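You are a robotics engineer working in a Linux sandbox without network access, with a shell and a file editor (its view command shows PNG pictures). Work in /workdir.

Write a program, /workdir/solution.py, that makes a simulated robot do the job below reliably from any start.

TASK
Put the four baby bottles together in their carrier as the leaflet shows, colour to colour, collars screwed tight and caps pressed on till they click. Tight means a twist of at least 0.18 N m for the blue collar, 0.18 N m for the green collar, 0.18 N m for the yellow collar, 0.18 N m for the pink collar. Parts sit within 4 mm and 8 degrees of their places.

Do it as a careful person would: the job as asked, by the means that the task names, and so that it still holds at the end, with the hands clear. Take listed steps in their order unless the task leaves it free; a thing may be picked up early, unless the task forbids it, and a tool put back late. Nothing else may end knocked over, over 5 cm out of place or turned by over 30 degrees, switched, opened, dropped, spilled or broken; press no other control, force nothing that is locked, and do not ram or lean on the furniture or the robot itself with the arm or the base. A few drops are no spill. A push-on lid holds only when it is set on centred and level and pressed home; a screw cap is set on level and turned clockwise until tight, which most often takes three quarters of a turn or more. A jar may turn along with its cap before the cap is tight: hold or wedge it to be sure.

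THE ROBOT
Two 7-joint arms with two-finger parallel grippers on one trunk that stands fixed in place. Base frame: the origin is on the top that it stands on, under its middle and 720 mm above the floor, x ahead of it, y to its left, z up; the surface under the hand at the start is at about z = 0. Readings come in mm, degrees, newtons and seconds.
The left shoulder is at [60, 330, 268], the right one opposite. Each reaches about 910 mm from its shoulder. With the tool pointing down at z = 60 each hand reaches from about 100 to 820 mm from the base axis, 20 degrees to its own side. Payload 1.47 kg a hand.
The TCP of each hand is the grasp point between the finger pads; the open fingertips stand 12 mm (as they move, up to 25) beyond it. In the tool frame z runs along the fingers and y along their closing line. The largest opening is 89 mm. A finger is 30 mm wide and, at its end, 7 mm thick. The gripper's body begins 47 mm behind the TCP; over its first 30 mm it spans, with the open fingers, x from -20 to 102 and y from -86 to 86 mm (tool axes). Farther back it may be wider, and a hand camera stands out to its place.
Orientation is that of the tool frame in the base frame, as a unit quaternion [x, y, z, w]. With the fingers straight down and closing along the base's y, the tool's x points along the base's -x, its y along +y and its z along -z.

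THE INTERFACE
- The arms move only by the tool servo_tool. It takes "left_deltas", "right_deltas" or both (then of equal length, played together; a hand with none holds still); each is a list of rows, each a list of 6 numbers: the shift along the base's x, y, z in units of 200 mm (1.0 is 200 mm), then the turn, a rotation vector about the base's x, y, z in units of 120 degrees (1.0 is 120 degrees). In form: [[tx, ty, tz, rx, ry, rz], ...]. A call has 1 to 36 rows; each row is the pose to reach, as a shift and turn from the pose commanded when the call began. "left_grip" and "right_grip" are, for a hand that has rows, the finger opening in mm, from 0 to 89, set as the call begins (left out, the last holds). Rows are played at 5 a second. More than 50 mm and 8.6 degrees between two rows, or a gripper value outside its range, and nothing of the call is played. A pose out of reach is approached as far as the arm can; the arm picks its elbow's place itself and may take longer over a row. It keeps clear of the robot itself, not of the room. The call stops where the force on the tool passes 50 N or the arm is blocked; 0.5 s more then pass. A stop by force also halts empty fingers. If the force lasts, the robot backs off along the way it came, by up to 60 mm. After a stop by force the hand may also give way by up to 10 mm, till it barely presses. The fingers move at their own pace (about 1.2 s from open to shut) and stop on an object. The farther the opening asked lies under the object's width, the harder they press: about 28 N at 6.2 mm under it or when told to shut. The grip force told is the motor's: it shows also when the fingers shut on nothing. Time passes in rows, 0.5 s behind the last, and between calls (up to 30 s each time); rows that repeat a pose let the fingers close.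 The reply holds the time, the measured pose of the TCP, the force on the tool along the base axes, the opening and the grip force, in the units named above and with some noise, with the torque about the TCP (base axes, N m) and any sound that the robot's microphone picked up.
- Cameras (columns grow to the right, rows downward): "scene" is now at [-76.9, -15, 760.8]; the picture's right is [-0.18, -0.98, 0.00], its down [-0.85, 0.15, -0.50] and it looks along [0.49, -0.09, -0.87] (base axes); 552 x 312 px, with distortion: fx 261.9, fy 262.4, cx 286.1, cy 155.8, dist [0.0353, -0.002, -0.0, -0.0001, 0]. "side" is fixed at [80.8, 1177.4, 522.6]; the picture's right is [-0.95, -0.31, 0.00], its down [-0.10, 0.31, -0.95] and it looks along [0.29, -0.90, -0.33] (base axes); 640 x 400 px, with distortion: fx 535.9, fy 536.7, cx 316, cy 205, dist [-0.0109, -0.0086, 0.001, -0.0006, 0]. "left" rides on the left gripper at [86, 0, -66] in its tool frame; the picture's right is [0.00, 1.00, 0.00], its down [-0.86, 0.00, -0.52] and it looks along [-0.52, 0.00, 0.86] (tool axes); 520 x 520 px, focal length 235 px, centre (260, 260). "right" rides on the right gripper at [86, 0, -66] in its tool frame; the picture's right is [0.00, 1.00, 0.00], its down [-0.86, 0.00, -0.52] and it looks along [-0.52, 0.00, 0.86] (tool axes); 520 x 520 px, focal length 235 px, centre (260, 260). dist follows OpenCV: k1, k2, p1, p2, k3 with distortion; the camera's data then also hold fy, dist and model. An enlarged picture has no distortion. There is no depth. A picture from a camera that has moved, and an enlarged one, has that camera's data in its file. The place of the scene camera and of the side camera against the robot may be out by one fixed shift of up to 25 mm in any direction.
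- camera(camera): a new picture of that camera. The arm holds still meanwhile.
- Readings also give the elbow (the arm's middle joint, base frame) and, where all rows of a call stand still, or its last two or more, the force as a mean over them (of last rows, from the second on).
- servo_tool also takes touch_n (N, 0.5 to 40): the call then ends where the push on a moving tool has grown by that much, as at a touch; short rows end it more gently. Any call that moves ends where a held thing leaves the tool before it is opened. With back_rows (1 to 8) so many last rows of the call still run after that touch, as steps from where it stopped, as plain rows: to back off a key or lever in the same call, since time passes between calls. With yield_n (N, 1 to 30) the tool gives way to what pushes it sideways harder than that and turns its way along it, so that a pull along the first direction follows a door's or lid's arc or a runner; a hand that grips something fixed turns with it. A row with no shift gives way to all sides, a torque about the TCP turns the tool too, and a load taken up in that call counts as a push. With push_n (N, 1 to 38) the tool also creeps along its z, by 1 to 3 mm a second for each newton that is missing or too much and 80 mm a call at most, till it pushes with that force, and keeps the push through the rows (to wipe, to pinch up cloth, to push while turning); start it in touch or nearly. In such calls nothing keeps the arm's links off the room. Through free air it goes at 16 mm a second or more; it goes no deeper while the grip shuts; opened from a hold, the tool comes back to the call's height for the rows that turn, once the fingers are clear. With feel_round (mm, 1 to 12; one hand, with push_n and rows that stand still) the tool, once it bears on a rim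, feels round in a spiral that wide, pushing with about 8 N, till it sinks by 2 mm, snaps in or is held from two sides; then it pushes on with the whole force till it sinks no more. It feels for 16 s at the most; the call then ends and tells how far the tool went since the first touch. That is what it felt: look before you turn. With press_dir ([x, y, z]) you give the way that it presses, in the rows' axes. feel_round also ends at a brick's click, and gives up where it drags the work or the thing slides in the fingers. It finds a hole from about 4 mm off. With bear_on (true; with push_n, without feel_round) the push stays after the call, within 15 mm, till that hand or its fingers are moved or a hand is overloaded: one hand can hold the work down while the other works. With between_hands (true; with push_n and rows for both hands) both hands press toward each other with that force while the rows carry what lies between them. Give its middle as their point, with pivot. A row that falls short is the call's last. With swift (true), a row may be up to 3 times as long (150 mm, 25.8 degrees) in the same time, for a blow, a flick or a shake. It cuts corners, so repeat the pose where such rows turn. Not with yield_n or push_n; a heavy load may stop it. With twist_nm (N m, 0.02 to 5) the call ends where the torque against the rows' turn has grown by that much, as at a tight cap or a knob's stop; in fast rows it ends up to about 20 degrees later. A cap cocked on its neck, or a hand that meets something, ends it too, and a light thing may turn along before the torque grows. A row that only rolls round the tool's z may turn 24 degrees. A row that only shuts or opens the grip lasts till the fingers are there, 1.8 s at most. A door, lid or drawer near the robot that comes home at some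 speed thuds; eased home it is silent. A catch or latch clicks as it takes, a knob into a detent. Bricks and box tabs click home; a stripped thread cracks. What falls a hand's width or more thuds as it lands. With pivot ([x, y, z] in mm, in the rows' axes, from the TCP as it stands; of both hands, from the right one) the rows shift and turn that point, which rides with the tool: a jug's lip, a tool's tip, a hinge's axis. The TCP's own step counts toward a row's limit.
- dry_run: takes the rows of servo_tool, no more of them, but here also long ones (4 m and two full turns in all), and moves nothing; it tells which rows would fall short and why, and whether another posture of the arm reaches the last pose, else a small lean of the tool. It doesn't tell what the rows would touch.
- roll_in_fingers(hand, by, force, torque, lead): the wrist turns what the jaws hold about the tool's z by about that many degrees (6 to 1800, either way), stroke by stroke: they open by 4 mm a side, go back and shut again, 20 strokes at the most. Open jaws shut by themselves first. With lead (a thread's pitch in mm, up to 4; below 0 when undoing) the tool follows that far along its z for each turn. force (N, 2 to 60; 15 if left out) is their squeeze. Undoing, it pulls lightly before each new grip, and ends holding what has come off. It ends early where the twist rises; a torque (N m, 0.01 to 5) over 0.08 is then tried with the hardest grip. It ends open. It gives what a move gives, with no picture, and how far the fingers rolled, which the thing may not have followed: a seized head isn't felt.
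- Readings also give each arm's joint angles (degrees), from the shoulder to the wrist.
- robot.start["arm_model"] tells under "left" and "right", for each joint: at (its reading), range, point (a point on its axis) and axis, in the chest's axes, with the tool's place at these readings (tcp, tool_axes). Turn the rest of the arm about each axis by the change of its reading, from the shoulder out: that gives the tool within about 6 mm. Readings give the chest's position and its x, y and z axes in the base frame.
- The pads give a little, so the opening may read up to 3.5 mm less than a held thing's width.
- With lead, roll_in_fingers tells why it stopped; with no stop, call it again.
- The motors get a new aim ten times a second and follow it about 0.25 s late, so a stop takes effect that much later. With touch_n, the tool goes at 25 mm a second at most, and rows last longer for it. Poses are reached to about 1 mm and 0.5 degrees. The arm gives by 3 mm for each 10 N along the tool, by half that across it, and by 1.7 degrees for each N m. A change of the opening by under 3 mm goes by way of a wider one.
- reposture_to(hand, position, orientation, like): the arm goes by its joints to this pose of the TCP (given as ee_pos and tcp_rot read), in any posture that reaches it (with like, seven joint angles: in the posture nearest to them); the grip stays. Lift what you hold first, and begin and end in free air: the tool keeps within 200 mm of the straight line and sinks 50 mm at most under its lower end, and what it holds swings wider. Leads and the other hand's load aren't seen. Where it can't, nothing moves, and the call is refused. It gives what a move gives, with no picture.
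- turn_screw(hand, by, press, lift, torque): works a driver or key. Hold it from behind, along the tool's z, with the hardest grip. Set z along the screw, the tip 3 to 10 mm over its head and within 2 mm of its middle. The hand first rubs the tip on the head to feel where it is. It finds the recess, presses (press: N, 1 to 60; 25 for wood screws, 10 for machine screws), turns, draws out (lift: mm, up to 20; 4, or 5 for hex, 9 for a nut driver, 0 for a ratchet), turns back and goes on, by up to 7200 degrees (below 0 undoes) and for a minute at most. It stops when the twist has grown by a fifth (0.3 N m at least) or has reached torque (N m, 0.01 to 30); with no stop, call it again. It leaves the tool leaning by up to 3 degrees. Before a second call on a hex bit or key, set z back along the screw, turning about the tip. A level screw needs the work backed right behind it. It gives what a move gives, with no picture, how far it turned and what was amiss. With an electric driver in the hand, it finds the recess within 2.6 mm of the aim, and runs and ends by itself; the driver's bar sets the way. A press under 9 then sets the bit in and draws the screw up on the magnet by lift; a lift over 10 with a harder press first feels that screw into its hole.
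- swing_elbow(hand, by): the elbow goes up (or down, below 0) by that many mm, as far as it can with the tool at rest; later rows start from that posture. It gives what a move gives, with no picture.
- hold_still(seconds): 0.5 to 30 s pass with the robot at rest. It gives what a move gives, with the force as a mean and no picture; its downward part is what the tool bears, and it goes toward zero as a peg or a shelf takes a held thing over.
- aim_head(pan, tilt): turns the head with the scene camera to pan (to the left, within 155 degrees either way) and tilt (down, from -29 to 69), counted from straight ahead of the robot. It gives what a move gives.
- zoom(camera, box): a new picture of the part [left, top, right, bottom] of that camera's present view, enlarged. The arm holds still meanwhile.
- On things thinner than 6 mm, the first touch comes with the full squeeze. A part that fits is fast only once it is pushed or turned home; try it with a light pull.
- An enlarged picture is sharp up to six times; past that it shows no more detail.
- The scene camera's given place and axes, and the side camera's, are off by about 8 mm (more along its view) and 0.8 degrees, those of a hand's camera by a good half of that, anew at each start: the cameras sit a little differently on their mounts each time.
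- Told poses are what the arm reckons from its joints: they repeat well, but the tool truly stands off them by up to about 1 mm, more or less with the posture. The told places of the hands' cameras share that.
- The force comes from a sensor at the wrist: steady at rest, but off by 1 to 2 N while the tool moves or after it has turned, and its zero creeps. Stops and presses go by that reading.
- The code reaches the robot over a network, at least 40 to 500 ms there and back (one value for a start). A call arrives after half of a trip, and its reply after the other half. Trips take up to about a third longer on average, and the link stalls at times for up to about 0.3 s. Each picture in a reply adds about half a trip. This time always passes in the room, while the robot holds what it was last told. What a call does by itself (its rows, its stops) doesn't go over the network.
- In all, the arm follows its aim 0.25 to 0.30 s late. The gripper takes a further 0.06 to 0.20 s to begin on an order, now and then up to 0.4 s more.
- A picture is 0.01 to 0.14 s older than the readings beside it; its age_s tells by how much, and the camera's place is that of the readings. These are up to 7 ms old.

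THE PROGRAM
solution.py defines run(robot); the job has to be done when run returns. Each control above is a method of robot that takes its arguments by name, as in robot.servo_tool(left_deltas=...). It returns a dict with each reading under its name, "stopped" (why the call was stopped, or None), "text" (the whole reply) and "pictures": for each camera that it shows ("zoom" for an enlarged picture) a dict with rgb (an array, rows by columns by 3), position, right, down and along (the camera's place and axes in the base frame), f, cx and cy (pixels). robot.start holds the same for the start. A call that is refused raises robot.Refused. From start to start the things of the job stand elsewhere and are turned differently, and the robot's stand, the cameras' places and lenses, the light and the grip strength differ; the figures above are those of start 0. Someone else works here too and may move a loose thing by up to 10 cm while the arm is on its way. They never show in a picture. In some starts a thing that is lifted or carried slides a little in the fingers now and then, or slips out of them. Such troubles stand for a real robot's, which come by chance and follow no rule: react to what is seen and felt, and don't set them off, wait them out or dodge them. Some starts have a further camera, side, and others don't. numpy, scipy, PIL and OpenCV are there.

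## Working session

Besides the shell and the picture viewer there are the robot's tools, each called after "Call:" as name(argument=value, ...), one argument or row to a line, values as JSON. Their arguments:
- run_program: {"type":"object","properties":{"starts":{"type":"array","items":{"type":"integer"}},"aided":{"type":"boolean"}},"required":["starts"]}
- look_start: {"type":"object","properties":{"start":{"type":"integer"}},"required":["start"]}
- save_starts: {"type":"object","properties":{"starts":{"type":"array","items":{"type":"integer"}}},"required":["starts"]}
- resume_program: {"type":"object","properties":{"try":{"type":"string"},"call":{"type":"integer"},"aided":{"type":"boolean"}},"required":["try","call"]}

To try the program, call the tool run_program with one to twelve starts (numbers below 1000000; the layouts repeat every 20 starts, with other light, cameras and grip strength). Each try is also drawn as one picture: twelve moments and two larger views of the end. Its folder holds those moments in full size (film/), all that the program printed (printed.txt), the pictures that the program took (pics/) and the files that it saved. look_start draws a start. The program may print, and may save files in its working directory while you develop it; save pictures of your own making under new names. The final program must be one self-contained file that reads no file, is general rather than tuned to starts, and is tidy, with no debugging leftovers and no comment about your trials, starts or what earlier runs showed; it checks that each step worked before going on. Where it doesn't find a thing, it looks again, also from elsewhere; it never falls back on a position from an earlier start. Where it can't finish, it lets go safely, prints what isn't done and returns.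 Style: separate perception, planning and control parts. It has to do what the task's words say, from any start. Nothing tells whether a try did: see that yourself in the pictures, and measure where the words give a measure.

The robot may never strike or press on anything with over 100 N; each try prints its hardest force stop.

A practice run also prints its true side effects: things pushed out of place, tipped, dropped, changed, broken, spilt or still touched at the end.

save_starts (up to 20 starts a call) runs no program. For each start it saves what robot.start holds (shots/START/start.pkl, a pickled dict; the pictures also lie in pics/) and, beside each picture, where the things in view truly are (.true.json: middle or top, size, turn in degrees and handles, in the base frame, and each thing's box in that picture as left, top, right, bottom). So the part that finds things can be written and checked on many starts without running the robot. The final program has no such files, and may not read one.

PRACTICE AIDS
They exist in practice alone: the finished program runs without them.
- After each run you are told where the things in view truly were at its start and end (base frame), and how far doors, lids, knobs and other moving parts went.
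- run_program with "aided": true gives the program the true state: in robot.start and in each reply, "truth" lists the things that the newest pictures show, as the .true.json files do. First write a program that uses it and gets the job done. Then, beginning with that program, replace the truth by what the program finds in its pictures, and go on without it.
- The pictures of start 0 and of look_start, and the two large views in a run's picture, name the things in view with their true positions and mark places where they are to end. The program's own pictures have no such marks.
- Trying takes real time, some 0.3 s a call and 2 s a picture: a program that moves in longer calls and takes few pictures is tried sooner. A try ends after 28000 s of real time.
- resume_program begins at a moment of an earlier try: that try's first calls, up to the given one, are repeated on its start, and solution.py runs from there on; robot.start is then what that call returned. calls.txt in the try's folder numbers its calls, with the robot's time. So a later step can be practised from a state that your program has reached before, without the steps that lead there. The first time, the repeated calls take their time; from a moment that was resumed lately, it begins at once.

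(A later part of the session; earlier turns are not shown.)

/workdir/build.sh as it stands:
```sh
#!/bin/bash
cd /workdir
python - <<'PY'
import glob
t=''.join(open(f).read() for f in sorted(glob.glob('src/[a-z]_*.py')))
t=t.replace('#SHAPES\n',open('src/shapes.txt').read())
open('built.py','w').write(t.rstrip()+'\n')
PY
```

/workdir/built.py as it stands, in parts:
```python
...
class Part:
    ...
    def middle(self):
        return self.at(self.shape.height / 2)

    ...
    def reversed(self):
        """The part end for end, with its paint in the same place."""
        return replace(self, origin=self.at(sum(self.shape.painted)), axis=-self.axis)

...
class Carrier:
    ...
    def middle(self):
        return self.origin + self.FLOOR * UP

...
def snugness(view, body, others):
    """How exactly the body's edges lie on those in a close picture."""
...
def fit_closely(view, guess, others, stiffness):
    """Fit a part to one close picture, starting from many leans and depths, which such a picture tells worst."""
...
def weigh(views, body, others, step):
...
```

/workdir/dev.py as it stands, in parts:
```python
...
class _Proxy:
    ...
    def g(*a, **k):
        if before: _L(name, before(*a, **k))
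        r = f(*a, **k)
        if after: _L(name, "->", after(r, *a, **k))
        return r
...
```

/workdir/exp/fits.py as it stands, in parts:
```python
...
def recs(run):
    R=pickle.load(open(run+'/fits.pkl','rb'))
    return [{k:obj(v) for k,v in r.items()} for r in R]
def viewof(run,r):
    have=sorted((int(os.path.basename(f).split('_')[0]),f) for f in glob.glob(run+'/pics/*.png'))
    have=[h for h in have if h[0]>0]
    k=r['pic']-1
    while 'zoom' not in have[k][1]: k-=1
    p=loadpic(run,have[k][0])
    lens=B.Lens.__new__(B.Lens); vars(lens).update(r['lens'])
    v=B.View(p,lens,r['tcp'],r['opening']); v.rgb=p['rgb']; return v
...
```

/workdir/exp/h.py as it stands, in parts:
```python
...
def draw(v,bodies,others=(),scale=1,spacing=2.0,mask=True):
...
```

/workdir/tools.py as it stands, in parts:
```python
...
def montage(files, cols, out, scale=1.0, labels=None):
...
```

```bash
cd /workdir; cat exp/h.py | head -80; cat > exp/r1.py <<'EOF'
from fits import *
from built import *
import time
run=sys.argv[1]; lo,hi=int(sys.argv[2]),int(sys.argv[3]); ims=[]; lab=[]
for r in recs(run):
    if lo<=r['n']<=hi:
        v=viewof(run,r); g=r['result']; o=r['others']
        t=time.time()
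        rev=fit_closely(v,g.reversed(),o,r['stiffness'])
        print(r['n'],g.name,g.middle.round(1),round(g.tilt,1),'snug %.2f'%snugness(v,g,o),'score %.2f'%weigh([v],g,o,1.0).score,'| rev',rev.middle.round(1),round(rev.tilt,1),'snug %.2f'%snugness(v,rev,o),'score %.2f'%weigh([v],rev,o,1.0).score,'%.1fs'%(time.time()-t))
        ims+= [draw(v,[g],o,spacing=2.5),draw(v,[rev],o,spacing=2.5)]; lab+=[f"{r['n']} t{g.tilt:.0f}",f"rev t{rev.tilt:.0f}"]
tools.montage(ims[:12],4,'view/a.png',0.7,lab)
EOF
./build.sh; export OMP_NUM_THREADS=1; python exp/r1.py runs/015_start5 439 453
```

```text
import sys, pickle, numpy as np, cv2, time
sys.path.insert(0,'/workdir')
import built as B, tools
from scipy.spatial.transform import Rotation as Rot
np.set_printoptions(precision=2,suppress=True,linewidth=200)
def tool(s):
    h=s['cam']; st=s['st']; return np.array(st[h+'_ee_pos']),Rot.from_quat(st[h+'_tcp_rot']).as_matrix()
def mkview(s,lens):
    v=B.View(s,lens,tool(s)[0],s['st'][s['cam']+'_gripper_width']); v.rgb=s['rgb']; return v
def load(path):
    S=pickle.load(open(path,'rb')); lens={}
    for h in B.HANDS:
        mine=[s for s in S if s['cam']==h]
        if not mine: continue
        lens[h]=B.Lens(mine[0],tool(mine[0])); lens[h].wood=B.wood_tone([s for s in mine if s['f']<240][:5] or mine)
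    S=[s for s in S if s['cam'] in lens]
    return S,[mkview(s,lens[s['cam']]) for s in S],lens
def draw(v,bodies,others=(),scale=1,spacing=2.0,mask=True):
    im=cv2.resize(v.rgb,None,fx=scale,fy=scale,interpolation=cv2.INTER_CUBIC).copy()
    if mask:
        c,_=cv2.findContours(cv2.resize(1-v.open,None,fx=scale,fy=scale,interpolation=cv2.INTER_NEAREST),cv2.RETR_LIST,cv2.CHAIN_APPROX_NONE); cv2.drawContours(im,c,-1,(90,0,160),1)
    for b in bodies:
        e=b.edges(v.eye,spacing); e=e[~B.blocked(e.points,v.eye,[o for o in others if o is not b])]
        for p,k in zip((v.project(e.points)+.5)*scale-.5,e.paint):
            if abs(p).max()<5000: cv2.circle(im,(int(p[0]*16),int(p[1]*16)),14,(255,0,0) if k>=0 else (0,255,255),-1,cv2.LINE_AA,4)
    return im
import glob,os
RUNS=sorted(glob.glob('runs/01[12]_start*/shots.pkl'),key=lambda p:int(p.split('start')[1].split('/')[0]))
def num(p): return int(p.split('start')[1].split('/')[0])
def calibrated(path,fresh=False):
    S,V,lens=load(path); f=path.replace('shots.pkl','cal.pkl')
    if os.path.exists(f) and not fresh:
        err,o,fr,col=pickle.load(open(f,'rb')); c=B.Carrier(o,fr,col)
        for h in lens: lens[h].error=err[h]
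        for v in V: v.remount()
    else:
        W=[v for s,v in zip(S,V) if 'thing' not in s]
        c=B.find_carrier([v for v in W if v.focal<240]); c=B.calibrate(W,c,[])
        for v in V: v.remount()
        pickle.dump(({h:lens[h].error for h in lens},c.origin,c.frame,c.colours),open(f,'wb'))
    return S,V,lens,c
def topart(t):
    n=t['name']; kind='teat' if 'teat' in n else 'cap' if 'cap' in n else 'collar' if 'collar' in n else 'bottle' if 'baby' in n else None
    if kind: return B.Part(kind,'amber' if kind=='teat' else n.split()[0],np.array(t['centre'])-B.UP*B.SHAPES[kind].height/2)
LAY=pickle.load(open('/workdir/layouts.pkl','rb'))
439 pink cap [ 275.8 -361.1   41.7] 10.7 snug 0.34 score 0.84 | rev [ 274.8 -360.9   31. ] 178.5 snug 0.44 score 0.80 0.4s
443 pink cap [ 277.  -361.8   42.2] 13.2 snug 0.35 score 0.82 | rev [ 275.2 -361.1   31.1] 178.4 snug 0.44 score 0.81 0.4s
450 pink cap [ 367.4 -178.3  191. ] 8.3 snug 0.32 score 0.66 | rev [ 367.5 -178.8  182. ] 167.4 snug 0.41 score 0.78 0.2s
453 pink cap [ 368.2 -178.8  194.5] 1.9 snug 0.32 score 0.67 | rev [ 369.1 -177.7  185.9] 159.4 snug 0.42 score 0.79 0.3s
```

View /workdir/view/a.png

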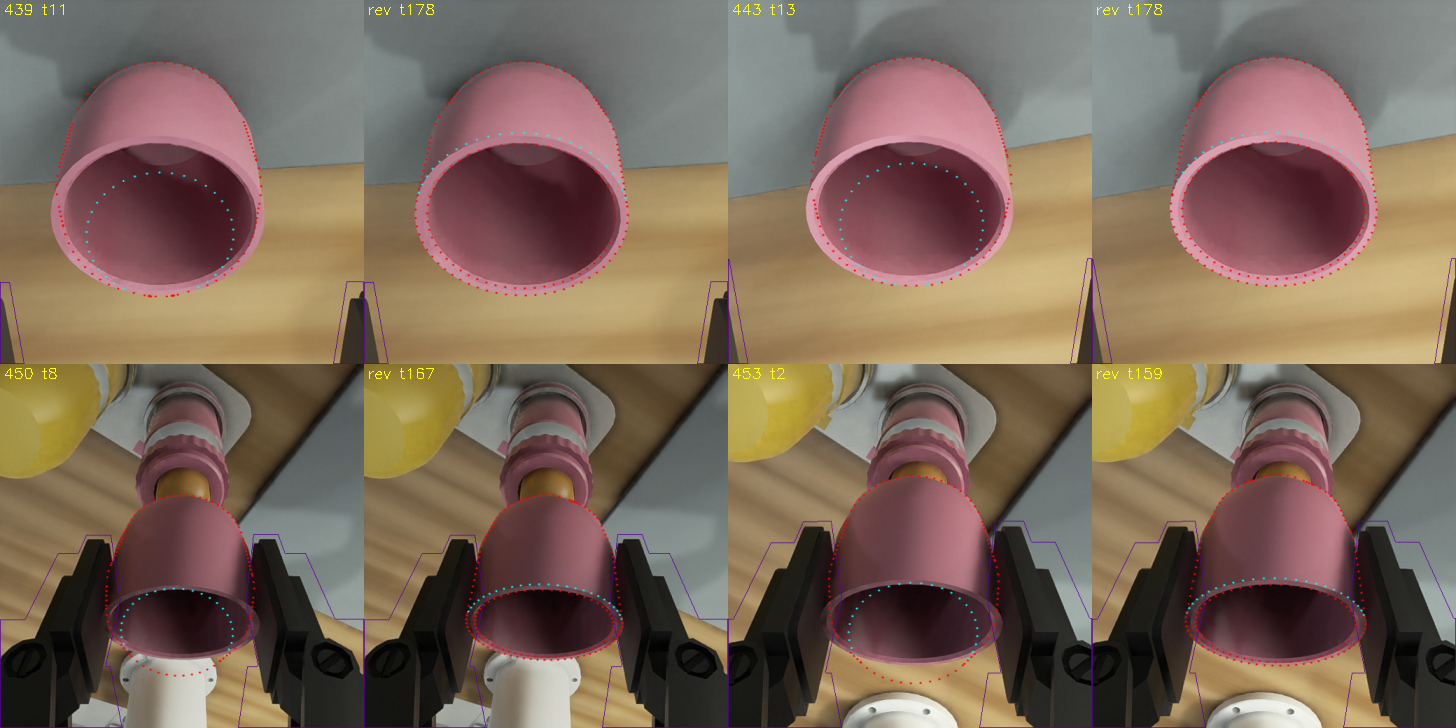

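```bash
cd /workdir; cat > exp/r2.py <<'EOF'
from fits import *
from built import *
for run in sys.argv[1:]:
  out={}
  for r in recs(run):
    v=viewof(run,r); g=r['result']; o=r['others']
    rev=fit_closely(v,g.reversed(),o,r['stiffness'])
    a,b=snugness(v,g,o),snugness(v,rev,o)
    held=len(o)==0
    out.setdefault((g.kind,held),[]).append((a,b,r['n'],round(g.tilt),round(rev.tilt)))
  for k,x in sorted(out.items()):
    x=np.array(x); d=x[:,0]-x[:,1]
    print(run[-7:],k,len(x),'snug %.2f..%.2f'%(x[:,0].min(),x[:,0].max()),'rev %.2f..%.2f'%(x[:,1].min(),x[:,1].max()),'least margin %.2f'%d.min(), [tuple(np.round(y,2).tolist()) for y in x[d<0.04]][:4])
EOF
export OMP_NUM_THREADS=1; (python exp/r2.py runs/015_start{0,1,3} > /tmp/o1 2>&1 & python exp/r2.py runs/015_start{5,9,10} > /tmp/o2 2>&1; wait); cat /tmp/o1 /tmp/o2
```

```text
_start0 ('bottle', False) 8 snug 0.37..0.39 rev 0.26..0.30 least margin 0.08 []
_start0 ('bottle', True) 4 snug 0.37..0.40 rev 0.30..0.32 least margin 0.06 []
_start0 ('cap', False) 8 snug 0.43..0.51 rev 0.43..0.51 least margin -0.00 [(0.47, 0.47, 427.0, 0.0, 0.0), (0.46, 0.46, 440.0, 0.0, 0.0), (0.51, 0.51, 444.0, 0.0, 0.0), (0.46, 0.46, 457.0, 0.0, 0.0)]
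_start0 ('cap', True) 4 snug 0.49..0.50 rev 0.49..0.50 least margin 0.00 [(0.49, 0.49, 434.0, 0.0, 0.0), (0.5, 0.5, 451.0, 1.0, 1.0), (0.49, 0.49, 468.0, 0.0, 0.0), (0.49, 0.49, 485.0, 0.0, 0.0)]
_start0 ('collar', False) 9 snug 0.43..0.49 rev 0.43..0.49 least margin -0.00 [(0.45, 0.45, 206.0, 0.0, 0.0), (0.44, 0.44, 218.0, 0.0, 0.0), (0.45, 0.45, 250.0, 0.0, 0.0), (0.43, 0.43, 274.0, 1.0, 1.0)]
_start0 ('collar', True) 9 snug 0.41..0.48 rev 0.41..0.48 least margin -0.00 [(0.41, 0.41, 213.0, 0.0, 1.0), (0.43, 0.43, 257.0, 0.0, 0.0), (0.43, 0.43, 263.0, 1.0, 1.0), (0.44, 0.44, 269.0, 2.0, 2.0)]
_start0 ('teat', False) 11 snug 0.00..0.49 rev 0.00..0.49 least margin -0.01 [(0.43, 0.43, 117.0, 0.0, 0.0), (0.42, 0.42, 129.0, 1.0, 0.0), (0.16, 0.17, 135.0, 171.0, 17.0), (0.0, 0.0, 135.0, 179.0, 1.0)]
_start0 ('teat', True) 4 snug 0.40..0.46 rev 0.40..0.46 least margin -0.00 [(0.46, 0.46, 124.0, 2.0, 1.0), (0.46, 0.46, 163.0, 1.0, 1.0), (0.46, 0.46, 179.0, 2.0, 2.0), (0.4, 0.4, 195.0, 1.0, 1.0)]
_start1 ('bottle', False) 10 snug 0.32..0.37 rev 0.24..0.35 least margin 0.01 [(0.35, 0.33, 81.0, 1.0, 167.0), (0.36, 0.35, 145.0, 1.0, 167.0)]
_start1 ('bottle', True) 6 snug 0.33..0.39 rev 0.24..0.31 least margin 0.06 []
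_start1 ('cap', False) 8 snug 0.44..0.52 rev 0.44..0.52 least margin -0.00 [(0.48, 0.48, 404.0, 0.0, 0.0), (0.44, 0.44, 417.0, 0.0, 0.0), (0.52, 0.52, 421.0, 0.0, 0.0), (0.45, 0.45, 434.0, 0.0, 0.0)]
_start1 ('cap', True) 4 snug 0.44..0.51 rev 0.44..0.51 least margin -0.00 [(0.44, 0.44, 411.0, 0.0, 0.0), (0.48, 0.48, 428.0, 0.0, 0.0), (0.51, 0.51, 445.0, 0.0, 0.0), (0.5, 0.5, 461.0, 1.0, 1.0)]
_start1 ('collar', False) 8 snug 0.42..0.47 rev 0.42..0.47 least margin -0.00 [(0.44, 0.44, 218.0, 1.0, 1.0), (0.43, 0.43, 230.0, 1.0, 1.0), (0.45, 0.45, 264.0, 0.0, 0.0), (0.43, 0.43, 276.0, 0.0, 0.0)]
_start1 ('collar', True) 5 snug 0.44..0.48 rev 0.43..0.48 least margin -0.00 [(0.44, 0.44, 225.0, 0.0, 0.0), (0.44, 0.43, 271.0, 0.0, 0.0), (0.48, 0.48, 317.0, 0.0, 0.0), (0.44, 0.44, 361.0, 0.0, 0.0)]
_start1 ('teat', False) 8 snug 0.42..0.48 rev 0.42..0.48 least margin -0.00 [(0.48, 0.48, 152.0, 0.0, 0.0), (0.45, 0.45, 164.0, 0.0, 0.0), (0.42, 0.42, 168.0, 0.0, 0.0), (0.45, 0.45, 180.0, 0.0, 0.0)]
_start1 ('teat', True) 4 snug 0.42..0.46 rev 0.42..0.46 least margin 0.00 [(0.42, 0.42, 159.0, 0.0, 0.0), (0.46, 0.46, 175.0, 2.0, 2.0), (0.45, 0.44, 191.0, 1.0, 1.0), (0.44, 0.44, 207.0, 1.0, 1.0)]
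_start3 ('bottle', False) 8 snug 0.35..0.40 rev 0.25..0.31 least margin 0.07 []
_start3 ('bottle', True) 4 snug 0.37..0.41 rev 0.26..0.31 least margin 0.08 []
_start3 ('cap', False) 8 snug 0.43..0.51 rev 0.43..0.51 least margin -0.00 [(0.47, 0.47, 373.0, 0.0, 0.0), (0.44, 0.44, 386.0, 0.0, 0.0), (0.49, 0.49, 390.0, 0.0, 0.0), (0.43, 0.43, 403.0, 0.0, 0.0)]
_start3 ('cap', True) 4 snug 0.48..0.51 rev 0.48..0.51 least margin -0.00 [(0.48, 0.48, 380.0, 0.0, 0.0), (0.49, 0.49, 397.0, 1.0, 1.0), (0.48, 0.48, 414.0, 1.0, 1.0), (0.51, 0.51, 431.0, 1.0, 1.0)]
_start3 ('collar', False) 8 snug 0.42..0.47 rev 0.42..0.47 least margin -0.00 [(0.45, 0.45, 194.0, 0.0, 0.0), (0.45, 0.45, 206.0, 0.0, 0.0), (0.44, 0.44, 238.0, 0.0, 0.0), (0.42, 0.42, 250.0, 0.0, 1.0)]
_start3 ('collar', True) 4 snug 0.43..0.47 rev 0.42..0.47 least margin -0.00 [(0.47, 0.47, 201.0, 0.0, 0.0), (0.43, 0.42, 245.0, 0.0, 0.0), (0.45, 0.45, 289.0, 0.0, 0.0), (0.44, 0.44, 336.0, 0.0, 0.0)]
_start3 ('teat', False) 9 snug 0.40..0.48 rev 0.40..0.48 least margin -0.00 [(0.43, 0.43, 124.0, 0.0, 0.0), (0.44, 0.44, 136.0, 1.0, 1.0), (0.43, 0.43, 140.0, 1.0, 1.0), (0.4, 0.4, 144.0, 1.0, 1.0)]
_start3 ('teat', True) 4 snug 0.41..0.44 rev 0.41..0.43 least margin -0.00 [(0.43, 0.42, 131.0, 2.0, 2.0), (0.44, 0.43, 151.0, 2.0, 2.0), (0.41, 0.41, 167.0, 1.0, 1.0), (0.42, 0.41, 183.0, 1.0, 1.0)]
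_start5 ('bottle', False) 8 snug 0.34..0.37 rev 0.26..0.31 least margin 0.05 []
_start5 ('bottle', True) 4 snug 0.33..0.40 rev 0.28..0.31 least margin 0.04 []
_start5 ('cap', False) 21 snug 0.34..0.51 rev 0.44..0.51 least margin -0.11 [(0.51, 0.51, 373.0, 1.0, 1.0), (0.45, 0.45, 386.0, 0.0, 0.0), (0.51, 0.51, 390.0, 0.0, 0.0), (0.46, 0.46, 403.0, 0.0, 0.0)]
_start5 ('cap', True) 24 snug 0.30..0.49 rev 0.39..0.49 least margin -0.14 [(0.49, 0.49, 380.0, 1.0, 1.0), (0.49, 0.49, 397.0, 1.0, 1.0), (0.46, 0.46, 414.0, 1.0, 1.0), (0.32, 0.41, 450.0, 8.0, 167.0)]
_start5 ('collar', False) 8 snug 0.43..0.47 rev 0.43..0.47 least margin -0.00 [(0.47, 0.47, 188.0, 0.0, 0.0), (0.43, 0.43, 200.0, 1.0, 0.0), (0.46, 0.46, 241.0, 12.0, 12.0), (0.44, 0.44, 253.0, 1.0, 1.0)]
_start5 ('collar', True) 4 snug 0.42..0.45 rev 0.42..0.45 least margin -0.00 [(0.44, 0.43, 195.0, 0.0, 0.0), (0.42, 0.42, 248.0, 0.0, 0.0), (0.45, 0.45, 292.0, 1.0, 1.0), (0.43, 0.43, 336.0, 1.0, 1.0)]
_start5 ('teat', False) 8 snug 0.41..0.46 rev 0.41..0.46 least margin -0.00 [(0.41, 0.41, 122.0, 0.0, 0.0), (0.43, 0.43, 134.0, 0.0, 0.0), (0.42, 0.42, 138.0, 0.0, 0.0), (0.42, 0.42, 150.0, 0.0, 0.0)]
_start5 ('teat', True) 4 snug 0.37..0.45 rev 0.38..0.45 least margin -0.01 [(0.44, 0.44, 129.0, 2.0, 1.0), (0.45, 0.45, 145.0, 1.0, 1.0), (0.45, 0.44, 161.0, 2.0, 1.0), (0.37, 0.38, 177.0, 1.0, 1.0)]
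_start9 ('bottle', False) 13 snug 0.29..0.39 rev 0.22..0.39 least margin -0.10 [(0.29, 0.39, 121.0, 89.0, 91.0)]
_start9 ('bottle', True) 6 snug 0.30..0.41 rev 0.24..0.33 least margin 0.06 []
_start9 ('cap', False) 8 snug 0.44..0.52 rev 0.44..0.52 least margin -0.00 [(0.48, 0.48, 427.0, 0.0, 0.0), (0.46, 0.46, 440.0, 0.0, 0.0), (0.5, 0.5, 448.0, 0.0, 0.0), (0.45, 0.45, 461.0, 0.0, 0.0)]
_start9 ('cap', True) 4 snug 0.48..0.50 rev 0.48..0.50 least margin -0.00 [(0.48, 0.48, 434.0, 0.0, 0.0), (0.49, 0.49, 455.0, 0.0, 0.0), (0.5, 0.5, 472.0, 1.0, 1.0), (0.5, 0.5, 489.0, 2.0, 2.0)]
_start9 ('collar', False) 8 snug 0.43..0.47 rev 0.43..0.46 least margin -0.00 [(0.47, 0.46, 249.0, 1.0, 1.0), (0.43, 0.43, 261.0, 1.0, 1.0), (0.45, 0.45, 295.0, 0.0, 0.0), (0.43, 0.43, 307.0, 0.0, 1.0)]
_start9 ('collar', True) 4 snug 0.41..0.47 rev 0.41..0.47 least margin -0.00 [(0.44, 0.44, 256.0, 1.0, 1.0), (0.41, 0.41, 302.0, 1.0, 0.0), (0.47, 0.47, 346.0, 0.0, 0.0), (0.45, 0.45, 390.0, 0.0, 0.0)]
_start9 ('teat', False) 10 snug 0.15..0.46 rev 0.15..0.46 least margin -0.03 [(0.15, 0.15, 181.0, 2.0, 8.0), (0.42, 0.46, 181.0, 7.0, 2.0), (0.42, 0.42, 185.0, 0.0, 0.0), (0.43, 0.43, 197.0, 1.0, 1.0)]
_start9 ('teat', True) 4 snug 0.42..0.45 rev 0.42..0.45 least margin -0.00 [(0.45, 0.45, 192.0, 2.0, 2.0), (0.43, 0.43, 208.0, 1.0, 1.0), (0.42, 0.42, 224.0, 1.0, 1.0), (0.45, 0.45, 240.0, 0.0, 0.0)]
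start10 ('bottle', False) 8 snug 0.35..0.41 rev 0.26..0.32 least margin 0.04 [(0.35, 0.32, 69.0, 0.0, 179.0)]
start10 ('bottle', True) 4 snug 0.37..0.41 rev 0.30..0.33 least margin 0.06 []
start10 ('teat', False) 44 snug 0.28..0.46 rev 0.24..0.45 least margin -0.00 [(0.41, 0.41, 121.0, 0.0, 0.0), (0.45, 0.45, 133.0, 1.0, 1.0), (0.28, 0.28, 144.0, 32.0, 37.0), (0.28, 0.27, 144.0, 175.0, 14.0)]
start10 ('teat', True) 20 snug 0.41..0.47 rev 0.29..0.46 least margin 0.00 [(0.44, 0.44, 128.0, 2.0, 1.0), (0.44, 0.44, 159.0, 91.0, 90.0), (0.41, 0.41, 175.0, 1.0, 1.0), (0.46, 0.46, 191.0, 1.0, 1.0)]
```

```bash
cd /workdir; cat runs/015_start10/printed.txt; head -24 runs/015_start10/log.txt | grep -v "camera\|zoom" | sed 's/ q \[[^]]*\]//' | cut -c1-200 | tail -3; grep -n "survey" -A4 runs/015_start10/log.txt | cut -c1-250;  grep -n "next_transfer\|close\|MISHAP" runs/015_start10/log.txt | grep -i "teat\|MISHAP" | cut -c1-200 | head -50
```

```text
Setback: the teat for the blue bottle is not to be got hold of.
Setback: the teat for the blue bottle is not to be got hold of.
ABORTED by the development limits
calls 603 pics 138 clock 1103 real 1835 cpu 176 MB 382 cpus 2
#27 [27]    r 5 {}  [ 180.  -560.1  350.1] [118.  -0.  -0.] F [0.1, 0.2, -0.2] Mz 0.02 w 88.8 
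#29 [34]    l 32 {'left_grip': 88.0}  [329.9 229.9 330. ] [ 0. -0.  8.] F [-0.1, -0.2, -0.2] Mz -0.01 w 88.8 
#33 [38]    l 11 {'left_grip': 88.0}  [420.  180.6 329.7] [75.  0.  0.] F [0.3, 1.4, -1.5] Mz 0.05 w 88.8 
39:#49 [50] survey -> carrier [367.7 -69.9   0. ] 91.0 leaflet [545.1 -25.1   0. ] missing [] [('left', array([ 2.8, -1.1,  2.7]), array([-0.2, -0.5,  0.5])), ('right', array([ 2.7, -1.7,  0.5]), array([-0.1,  0.1, -0.1]))]
40-      teat [522.4 183.8  23.9] t11.8 ERR [-4.6  1.8  5.9] tilt 85
41-#49 [50] fit ('bottle', 'pink')
42-#49 [50] next_transfer -> left pink bottle [370.  333.7  63.9] t0.7 ERR [0.  0.7 0.9] tilt 0 lean 0 cost 0.0 open 48 goal [ 369.8 -189.9   62.9] t0
43-#51 [69]    l 13 {'left_grip': 48.0}  [369.2 334.  193.9] [175.   0.   0.] F [1.1, 2.1, -2.0] Mz 0.08 w 48.0 q [ -1 -30   0 151   0  59  -6] 
129:#117 [170] next_transfer -> left teat [216.4  67.1  22. ] t0.9 ERR [0.4 0.1 0. ] tilt 0 lean 0 cost 0.0 open 40 goal [ 369.4 -189.9  132.7] t0
133:#121 [174] close snug 0.41 score 0.68/56 teat [216.9  65.7  23.1] t0.1 ERR [ 0.9 -1.3  1.1] tilt 0 moved [ 0.5 -1.4  1.1]
140:#128 [185] close snug 0.44 score 0.81/49 teat [ 368.9 -188.9  160.9] t1.6 ERR [-0.1  0.1 -1.1] tilt 0 moved [-0.9  1.5 -2.1]
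148:#133 [191] close snug 0.45 score 0.74/54 teat [ 371.  -191.9  133.1] t0.8 ERR [0.  0.1 0.1] tilt 0 moved [ 0.4 -1.3  0.4]
150:#133 [191] next_transfer -> right teat [522.4 183.8  23.9] t11.8 ERR [-4.6  1.8  5.9] tilt 85 lean -10 cost 0.5 open 40 goal [ 368.5 -110.1  132.8] t0
156:#138 [216] next_transfer -> left teat [522.4 183.8  23.9] t11.8 ERR [-4.6  1.8  5.9] tilt 85 lean -10 cost 3.6 open 40 goal [ 368.5 -110.1  132.8] t0
161:#144 [236] close snug 0.28 score 0.79/74 teat [523.8 185.6  24.3] t32.3 ERR [-3.2  3.6  6.3] tilt 85 moved [1.4 1.7 0.4]
163:#144 [236] close snug 0.28 score 0.63/69 teat [517.9 186.4   7.3] t175.3 ERR [ -9.1   4.4 -10.7] tilt 85 moved [  7.4  -4.6 -14.6]
164:#144 [236] next_transfer -> left teat [510.6 191.1  21.9] t177.3 ERR [-16.4   9.1   3.9] tilt 85 lean 135 cost 0.8 open 49 goal [408.  564.   17.5] t90
168:#148 [249] close snug 0.28 score 0.51/81 teat [517.8 178.1  25.1] t14.7 ERR [-9.2 -3.9  7.1] tilt 85 moved [  7.2 -13.    3.2]
170:#148 [249] close snug 0.43 score 0.80/72 teat [527.4 182.5  18.1] t85.6 ERR [0.4 0.5 0.1] tilt 85 moved [-0.5  0.7 -0.6]
171:#148 [249] next_transfer -> left teat [527.4 182.5  18.6] t85.6 ERR [0.4 0.5 0.6] tilt 85 lean 110 cost 1.1 open 49 goal [528.  444.   17.5] t90
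175:#152 [260] close snug 0.41 score 0.73/75 teat [528.  182.5  19.7] t85.3 ERR [1.  0.5 1.7] tilt 85 moved [0.6 0.1 1.2]
182:#159 [273] close snug 0.44 score 0.78/59 teat [528.3 443.7  46.6] t90.8 ERR [-0.7 -0.3  0.6] tilt 90 moved [-0.2  0.1 -0.7]
188:#163 [279] next_transfer -> left teat [180.3 203.1  22.1] t1.2 ERR [0.3 0.1 0.1] tilt 0 lean -20 cost 0.8 open 40 goal [ 368.5 -110.1  132.8] t0
193:#168 [291] close snug 0.42 score 0.57/76 teat [180.6 202.4  22.1] t0.5 ERR [ 0.6 -0.6  0.1] tilt 0 moved [ 0.3 -0.7 -0. ]
200:#175 [303] close snug 0.41 score 0.82/53 teat [ 367.1 -108.6  160.8] t1.3 ERR [-0.9  1.4 -1.2] tilt 0 moved [-1.2  1.8 -1.5]
208:#180 [309] close snug 0.44 score 0.74/75 teat [ 369.2 -111.9  133. ] t0.3 ERR [ 0.2  0.1 -0. ] tilt 0 moved [ 0.7 -1.5  0.2]
210:#180 [309] next_transfer -> left teat [639.9 259.   22.1] t1.1 ERR [-1.1 -0.   0.1] tilt 0 lean 0 cost 0.4 open 40 goal [367.1 -29.9 132.9] t0
214:#184 [316] close snug 0.45 score 0.62/54 teat [641.  259.6  23.1] t0.4 ERR [-0.   0.6  1.1] tilt 0 moved [1.1 0.6 1. ]
221:#191 [329] close snug 0.46 score 0.83/45 teat [365.9 -28.3 159.4] t0.6 ERR [-1.1  0.7 -1.6] tilt 1 moved [-1.5  1.4 -3.9]
229:#196 [335] close snug 0.43 score 0.84/55 teat [367.7 -31.5 131.9] t0.2 ERR [-0.3  0.5 -1.1] tilt 0 moved [ 0.4 -0.7 -1. ]
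231:#196 [335] next_transfer -> left teat [528.3 444.2  17.8] t89.9 ERR [6.3 1.2 5.8] tilt 112 lean 90 cost 2.8 open 49 goal [528.  444.   17.5] t90
235:#200 [343] close snug 0.42 score 0.70/77 teat [521.7 443.   12.6] t112.5 ERR [-0.3  0.   0.6] tilt 112 moved [-6.6 -1.2 -5.2]
236:#200 [343] next_transfer -> left teat [521.7 443.   12.6] t112.5 ERR [-0.3  0.   0.6] tilt 112 lean 90 cost 0.6 open 49 goal [528.  444.   17.5] t90
240:#204 [348] close snug 0.44 score 0.67/78 teat [521.2 442.9  12.5] t112.1 ERR [-0.8 -0.1  0.5] tilt 112 moved [-0.5 -0.1 -0.1]
248:#212 [366] close snug 0.46 score 0.81/60 teat [528.4 444.   45.4] t89.9 ERR [-1.6  0.   0.4] tilt 90 moved [ 0.3 -0.1 -1.3]
254:#216 [373] next_transfer -> left teat [527.7 443.8  17.9] t89.9 ERR [ -2.3  -0.2 -27.1] tilt 90 lean 90 cost 2.8 open 49 goal [528.  444.   17.5] t90
263:#224 [390] close snug 0.34 score 0.62/78 teat [519.9 437.4  18.3] t88.0 ERR [-2.1 -1.6  6.3] tilt 112 moved [-7.8 -6.4  0.4]
264:#224 [390] next_transfer -> left teat [519.9 437.4  18.3] t88.0 ERR [-2.1 -1.6  6.3] tilt 112 lean 90 cost 2.8 open 49 goal [528.  444.   17.5] t90
268:#228 [394] close snug 0.42 score 0.70/80 teat [521.7 438.6  13.1] t112.8 ERR [-0.3 -0.4  1.1] tilt 112 moved [ 1.7  1.2 -5.2]
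269:#228 [394] next_transfer -> left teat [521.7 438.6  13.1] t112.8 ERR [-0.3 -0.4  1.1] tilt 112 lean 90 cost 0.6 open 49 goal [528.  444.   17.5] t90
274:#233 [408] close snug 0.46 score 0.72/79 teat [521.3 439.4  12. ] t112.5 ERR [-0.7  0.4  0. ] tilt 112 moved [-0.4  0.8 -1.1]
281:#240 [417] close snug 0.45 score 0.80/58 teat [528.5 444.5  47.2] t89.8 ERR [-1.5  0.5  0.2] tilt 90 moved [ 1.   0.2 -0.6]
287:#244 [423] next_transfer -> left teat [528.5 443.9  17.9] t89.9 ERR [ -1.5  -0.1 -29.1] tilt 90 lean 90 cost 2.8 open 49 goal [528.  444.   17.5] t90
295:#251 [432] close snug 0.42 score 0.75/77 teat [522.5 444.8  12.4] t112.8 ERR [-0.5 -0.2  0.4] tilt 112 moved [-6.   0.9 -5.5]
296:#251 [432] next_transfer -> left teat [522.5 444.8  12.4] t112.8 ERR [-0.5 -0.2  0.4] tilt 112 lean 90 cost 0.6 open 49 goal [528.  444.   17.5] t90
305:#259 [449] close snug 0.45 score 0.68/78 teat [522.1 444.6  12.2] t112.6 ERR [-0.9 -0.4  0.2] tilt 112 moved [-0.4 -0.2 -0.2]
313:#267 [467] close snug 0.45 score 0.83/67 teat [527.1 443.8  47.5] t88.4 ERR [-0.9 -0.2  0.5] tilt 89 moved [-0.9 -0.4 -0.3]
319:#271 [474] next_transfer -> left teat [528.3 443.3  18. ] t89.9 ERR [  0.3  -0.7 -29. ] tilt 89 lean 90 cost 2.8 open 49 goal [528.  444.   17.5] t90
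328:#279 [491] close snug 0.43 score 0.71/77 teat [522.1 440.8  12.7] t112.5 ERR [-0.9 -0.2  0.7] tilt 112 moved [-6.2 -2.5 -5.3]
329:#279 [491] next_transfer -> left teat [522.1 440.8  12.7] t112.5 ERR [-0.9 -0.2  0.7] tilt 112 lean 90 cost 0.6 open 49 goal [528.  444.   17.5] t90
334:#284 [506] close snug 0.45 score 0.70/82 teat [521.8 441.   12.2] t112.3 ERR [-1.2 -0.   0.2] tilt 112 moved [-0.4  0.2 -0.5]
341:#291 [515] close snug 0.45 score 0.82/60 teat [528.1 443.9  46.5] t90.0 ERR [-0.9 -0.1  0.5] tilt 90 moved [-0.   0.  -0.7]
347:#295 [521] next_transfer -> left teat [528.1 443.9  17.8] t90.1 ERR [ -0.9  -0.1 -28.2] tilt 90 lean 90 cost 2.8 open 49 goal [528.  444.   17.5] t90
356:#303 [538] close snug 0.42 score 0.68/75 teat [521.7 441.2  12.8] t112.4 ERR [-0.3 -0.8  0.8] tilt 112 moved [-6.4 -2.7 -5. ]
357:#303 [538] next_transfer -> left teat [521.7 441.2  12.8] t112.4 ERR [-0.3 -0.8  0.8] tilt 112 lean 90 cost 0.6 open 49 goal [528.  444.   17.5] t90
362:#308 [553] close snug 0.46 score 0.70/80 teat [521.2 441.8  12.3] t112.2 ERR [-0.8 -0.2  0.3] tilt 112 moved [-0.6  0.6 -0.6]
369:#315 [562] close snug 0.46 score 0.79/58 teat [528.9 444.2  46.8] t89.6 ERR [-1.1  0.2 -0.2] tilt 90 moved [ 0.7  0.3 -0.5]
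375:#319 [568] next_transfer -> left teat [527.4 444.   17.5] t90.1 ERR [ -2.6  -0.  -29.5] tilt 90 lean 90 cost 2.8 open 49 goal [528.  444.   17.5] t90
```

```bash
cd /workdir; grep -n "stopped" runs/015_start5/log.txt | grep -v "touch$\|torque grew" | sed 's/ q \[[^]]*\]//' | cut -c1-330; grep -h "stopped" runs/015_start{0,1,3,9,10}/log.txt | grep -v "touch$\|torque grew" | sed 's/ q \[[^]]*\]//' | cut -c1-330; awk '/^#489/{f=1} f' runs/015_start5/log.txt | sed 's/ q \[[^]]*\]//' | cut -c1-230 | head -36
```

```text
249:#216 [393]    r 15 {'push_n': 35, 'twist_nm': 0.27}  [384.2  61.6 142.1] [99. -1. -0.] F [-0.5, -0.1, 1.4] Mz 0.02 w 43.2 stopped in row 15: the force on the tool passed its limit at 50 N (the readings are from after the stop)
258:#225 [410]    r 15 {'push_n': 35, 'twist_nm': 0.27}  [387.4  60.7 142.9] [ 1.  0. -1.] F [-0.6, -0.9, 1.4] Mz 0.0 w 43.2 stopped in row 2: the force on the tool passed its limit at 50 N (the readings are from after the stop)
405:#357 [674]    r 15 {'push_n': 35, 'twist_nm': 0.28}  [ 367.1 -177.4  142.1] [71. -1. -0.] F [-0.7, 0.9, 2.3] Mz -0.01 w 42.5 stopped in row 15: the force on the tool passed its limit at 50 N (the readings are from after the stop)
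494:#430 [810]    r 19 {}  [ 368.8 -272.4  170.2] [-166.    0.    1.] F [1.0, 0.4, 1.9] Mz -0.03 w 0.0 stopped in row 15: the held thing left the tool
#147 [223]    l 17 {}  [366.6  89.2 175.6] [133.  -0.  10.] F [-0.3, 0.1, 0.4] Mz 0.02 w 0.0 stopped in row 8: the held thing left the tool
#312 [490]    r 20 {}  [ 362.6 -220.7  207.2] [-165.    0.    0.] F [-0.5, 0.4, -0.1] Mz 0.0 w 0.0 heard: thud | stopped in row 15: the held thing left the tool
#153 [294]    l 21 {}  [525.9 421.5  83.3] [-92.  -9.   1.] F [-3.2, 3.6, 0.4] Mz 0.06 w 0.0 stopped in row 17: the held thing left the tool
#489 [888]    r 3 {}  [ 489.9 -153.7  177.9] [-60.   1.   9.] F [-0.5, -0.3, -0.3] Mz -0.02 w 63.2 
#489 [888] search [] [ 486.  -143.6  113.7]
#489 [888] search -> [] pink cap [ 480.  -132.3   33.4] t0.4 
#489 [888] fit ('cap', 'pink')
#489 [888] next_transfer -> right pink cap [ 480.  -132.3   33.4] t0.4  lean 0 cost 0.2 open 63 goal [ 367.4 -178.   142.5] t0
#491 [895]    r 26 {'right_grip': 63.0}  [ 480.5 -131.3  108.2] [133.   0.  -0.] F [-0.6, 0.3, 0.1] Mz 0.0 w 63.2 
#492 [895]   zoom 96
#493 [895]   camera 97
#493 [895] close snug 0.37 score 0.83/90 pink cap [ 474.9 -120.4   34.8] t6.8  moved [-5.2 11.9  1.5]
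#493 [895] next_transfer -> right pink cap [ 474.9 -120.4   34.8] t6.8  lean 0 cost 0.1 open 63 goal [ 367.4 -178.   142.5] t0
#495 [901]    r 17 {'right_grip': 63.0}  [ 479.9 -127.8  110.4] [-147.   -7.    0.] F [-0.2, 0.4, 0.1] Mz -0.01 w 63.2 
#496 [901]   zoom 98
#497 [901]   camera 99
#497 [901] close snug 0.36 score 0.85/90 pink cap [ 474.6 -119.3   35.5] t5.4  moved [-0.2  1.1  0.7]
#497 [901] next_transfer -> right pink cap [ 474.6 -119.3   35.5] t5.4  lean 0 cost 0.1 open 63 goal [ 367.4 -178.   142.5] t0
#499 [905]    r 3 {'right_grip': 63.0}  [ 481.6 -115.5  110.6] [-135.   -1.   -5.] F [-0.2, -0.2, 0.0] Mz 0.0 w 63.2 
#500 [905]   zoom 100
#501 [905]   camera 101
#501 [905] close snug 0.37 score 0.77/91 pink cap [ 477.4 -117.4   37.3] t13.4  moved [2.8 1.9 1.8]
#501 [905] next_transfer -> right pink cap [ 477.4 -117.4   37.3] t13.4  lean 0 cost 0.3 open 63 goal [ 367.4 -178.   142.5] t0
#503 [912]    r 20 {'right_grip': 63.0}  [ 492.  -109.1  111. ] [120.  14.  -0.] F [0.2, 0.1, 0.2] Mz 0.0 w 63.2 
#504 [912]   zoom 102
#505 [912]   camera 103
#505 [912] close snug 0.36 score 0.83/91 pink cap [ 474.8 -120.3   34.9] t5.3  moved [-2.6 -2.9 -2.4]
#505 [912] next_transfer -> right pink cap [ 474.8 -120.3   34.9] t5.3  lean 0 cost 0.2 open 63 goal [ 367.4 -178.   142.5] t0
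#507 [919]    r 20 {'right_grip': 63.0}  [ 480.4 -123.9  110.4] [-136.   -6.   -1.] F [-0.2, 0.3, 0.0] Mz 0.0 w 63.2 
#508 [919]   zoom 104
#509 [919]   camera 105
#509 [919] close snug 0.38 score 0.78/90 pink cap [ 477.3 -118.4   38.1] t11.7  moved [2.5 1.9 3.3]
#509 [919] next_transfer -> right pink cap [ 477.3 -118.4   38.1] t11.7  lean 0 cost 0.3 open 63 goal [ 367.4 -178.   142.5] t0
#511 [926]    r 19 {'right_grip': 63.0}  [ 491.4 -114.3  112. ] [123.  11.  -3.] F [0.0, -0.2, 0.6] Mz -0.01 w 63.2 
#512 [926]   zoom 106
#513 [926]   camera 107
#513 [926] close snug 0.37 score 0.83/91 pink cap [ 474.8 -121.    35. ] t7.3  moved [-2.5 -2.5 -3.2]
#513 [926] next_transfer -> right pink cap [ 474.8 -121.    35. ] t7.3  lean 0 cost 0.2 open 63 goal [ 367.4 -178.   142.5] t0
#515 [930]    r 4 {'right_grip': 63.0}  [ 482.6 -126.6  109.9] [138.  -0.  -7.] F [-0.3, 0.3, 0.1] Mz 0.0 w 63.2 
```

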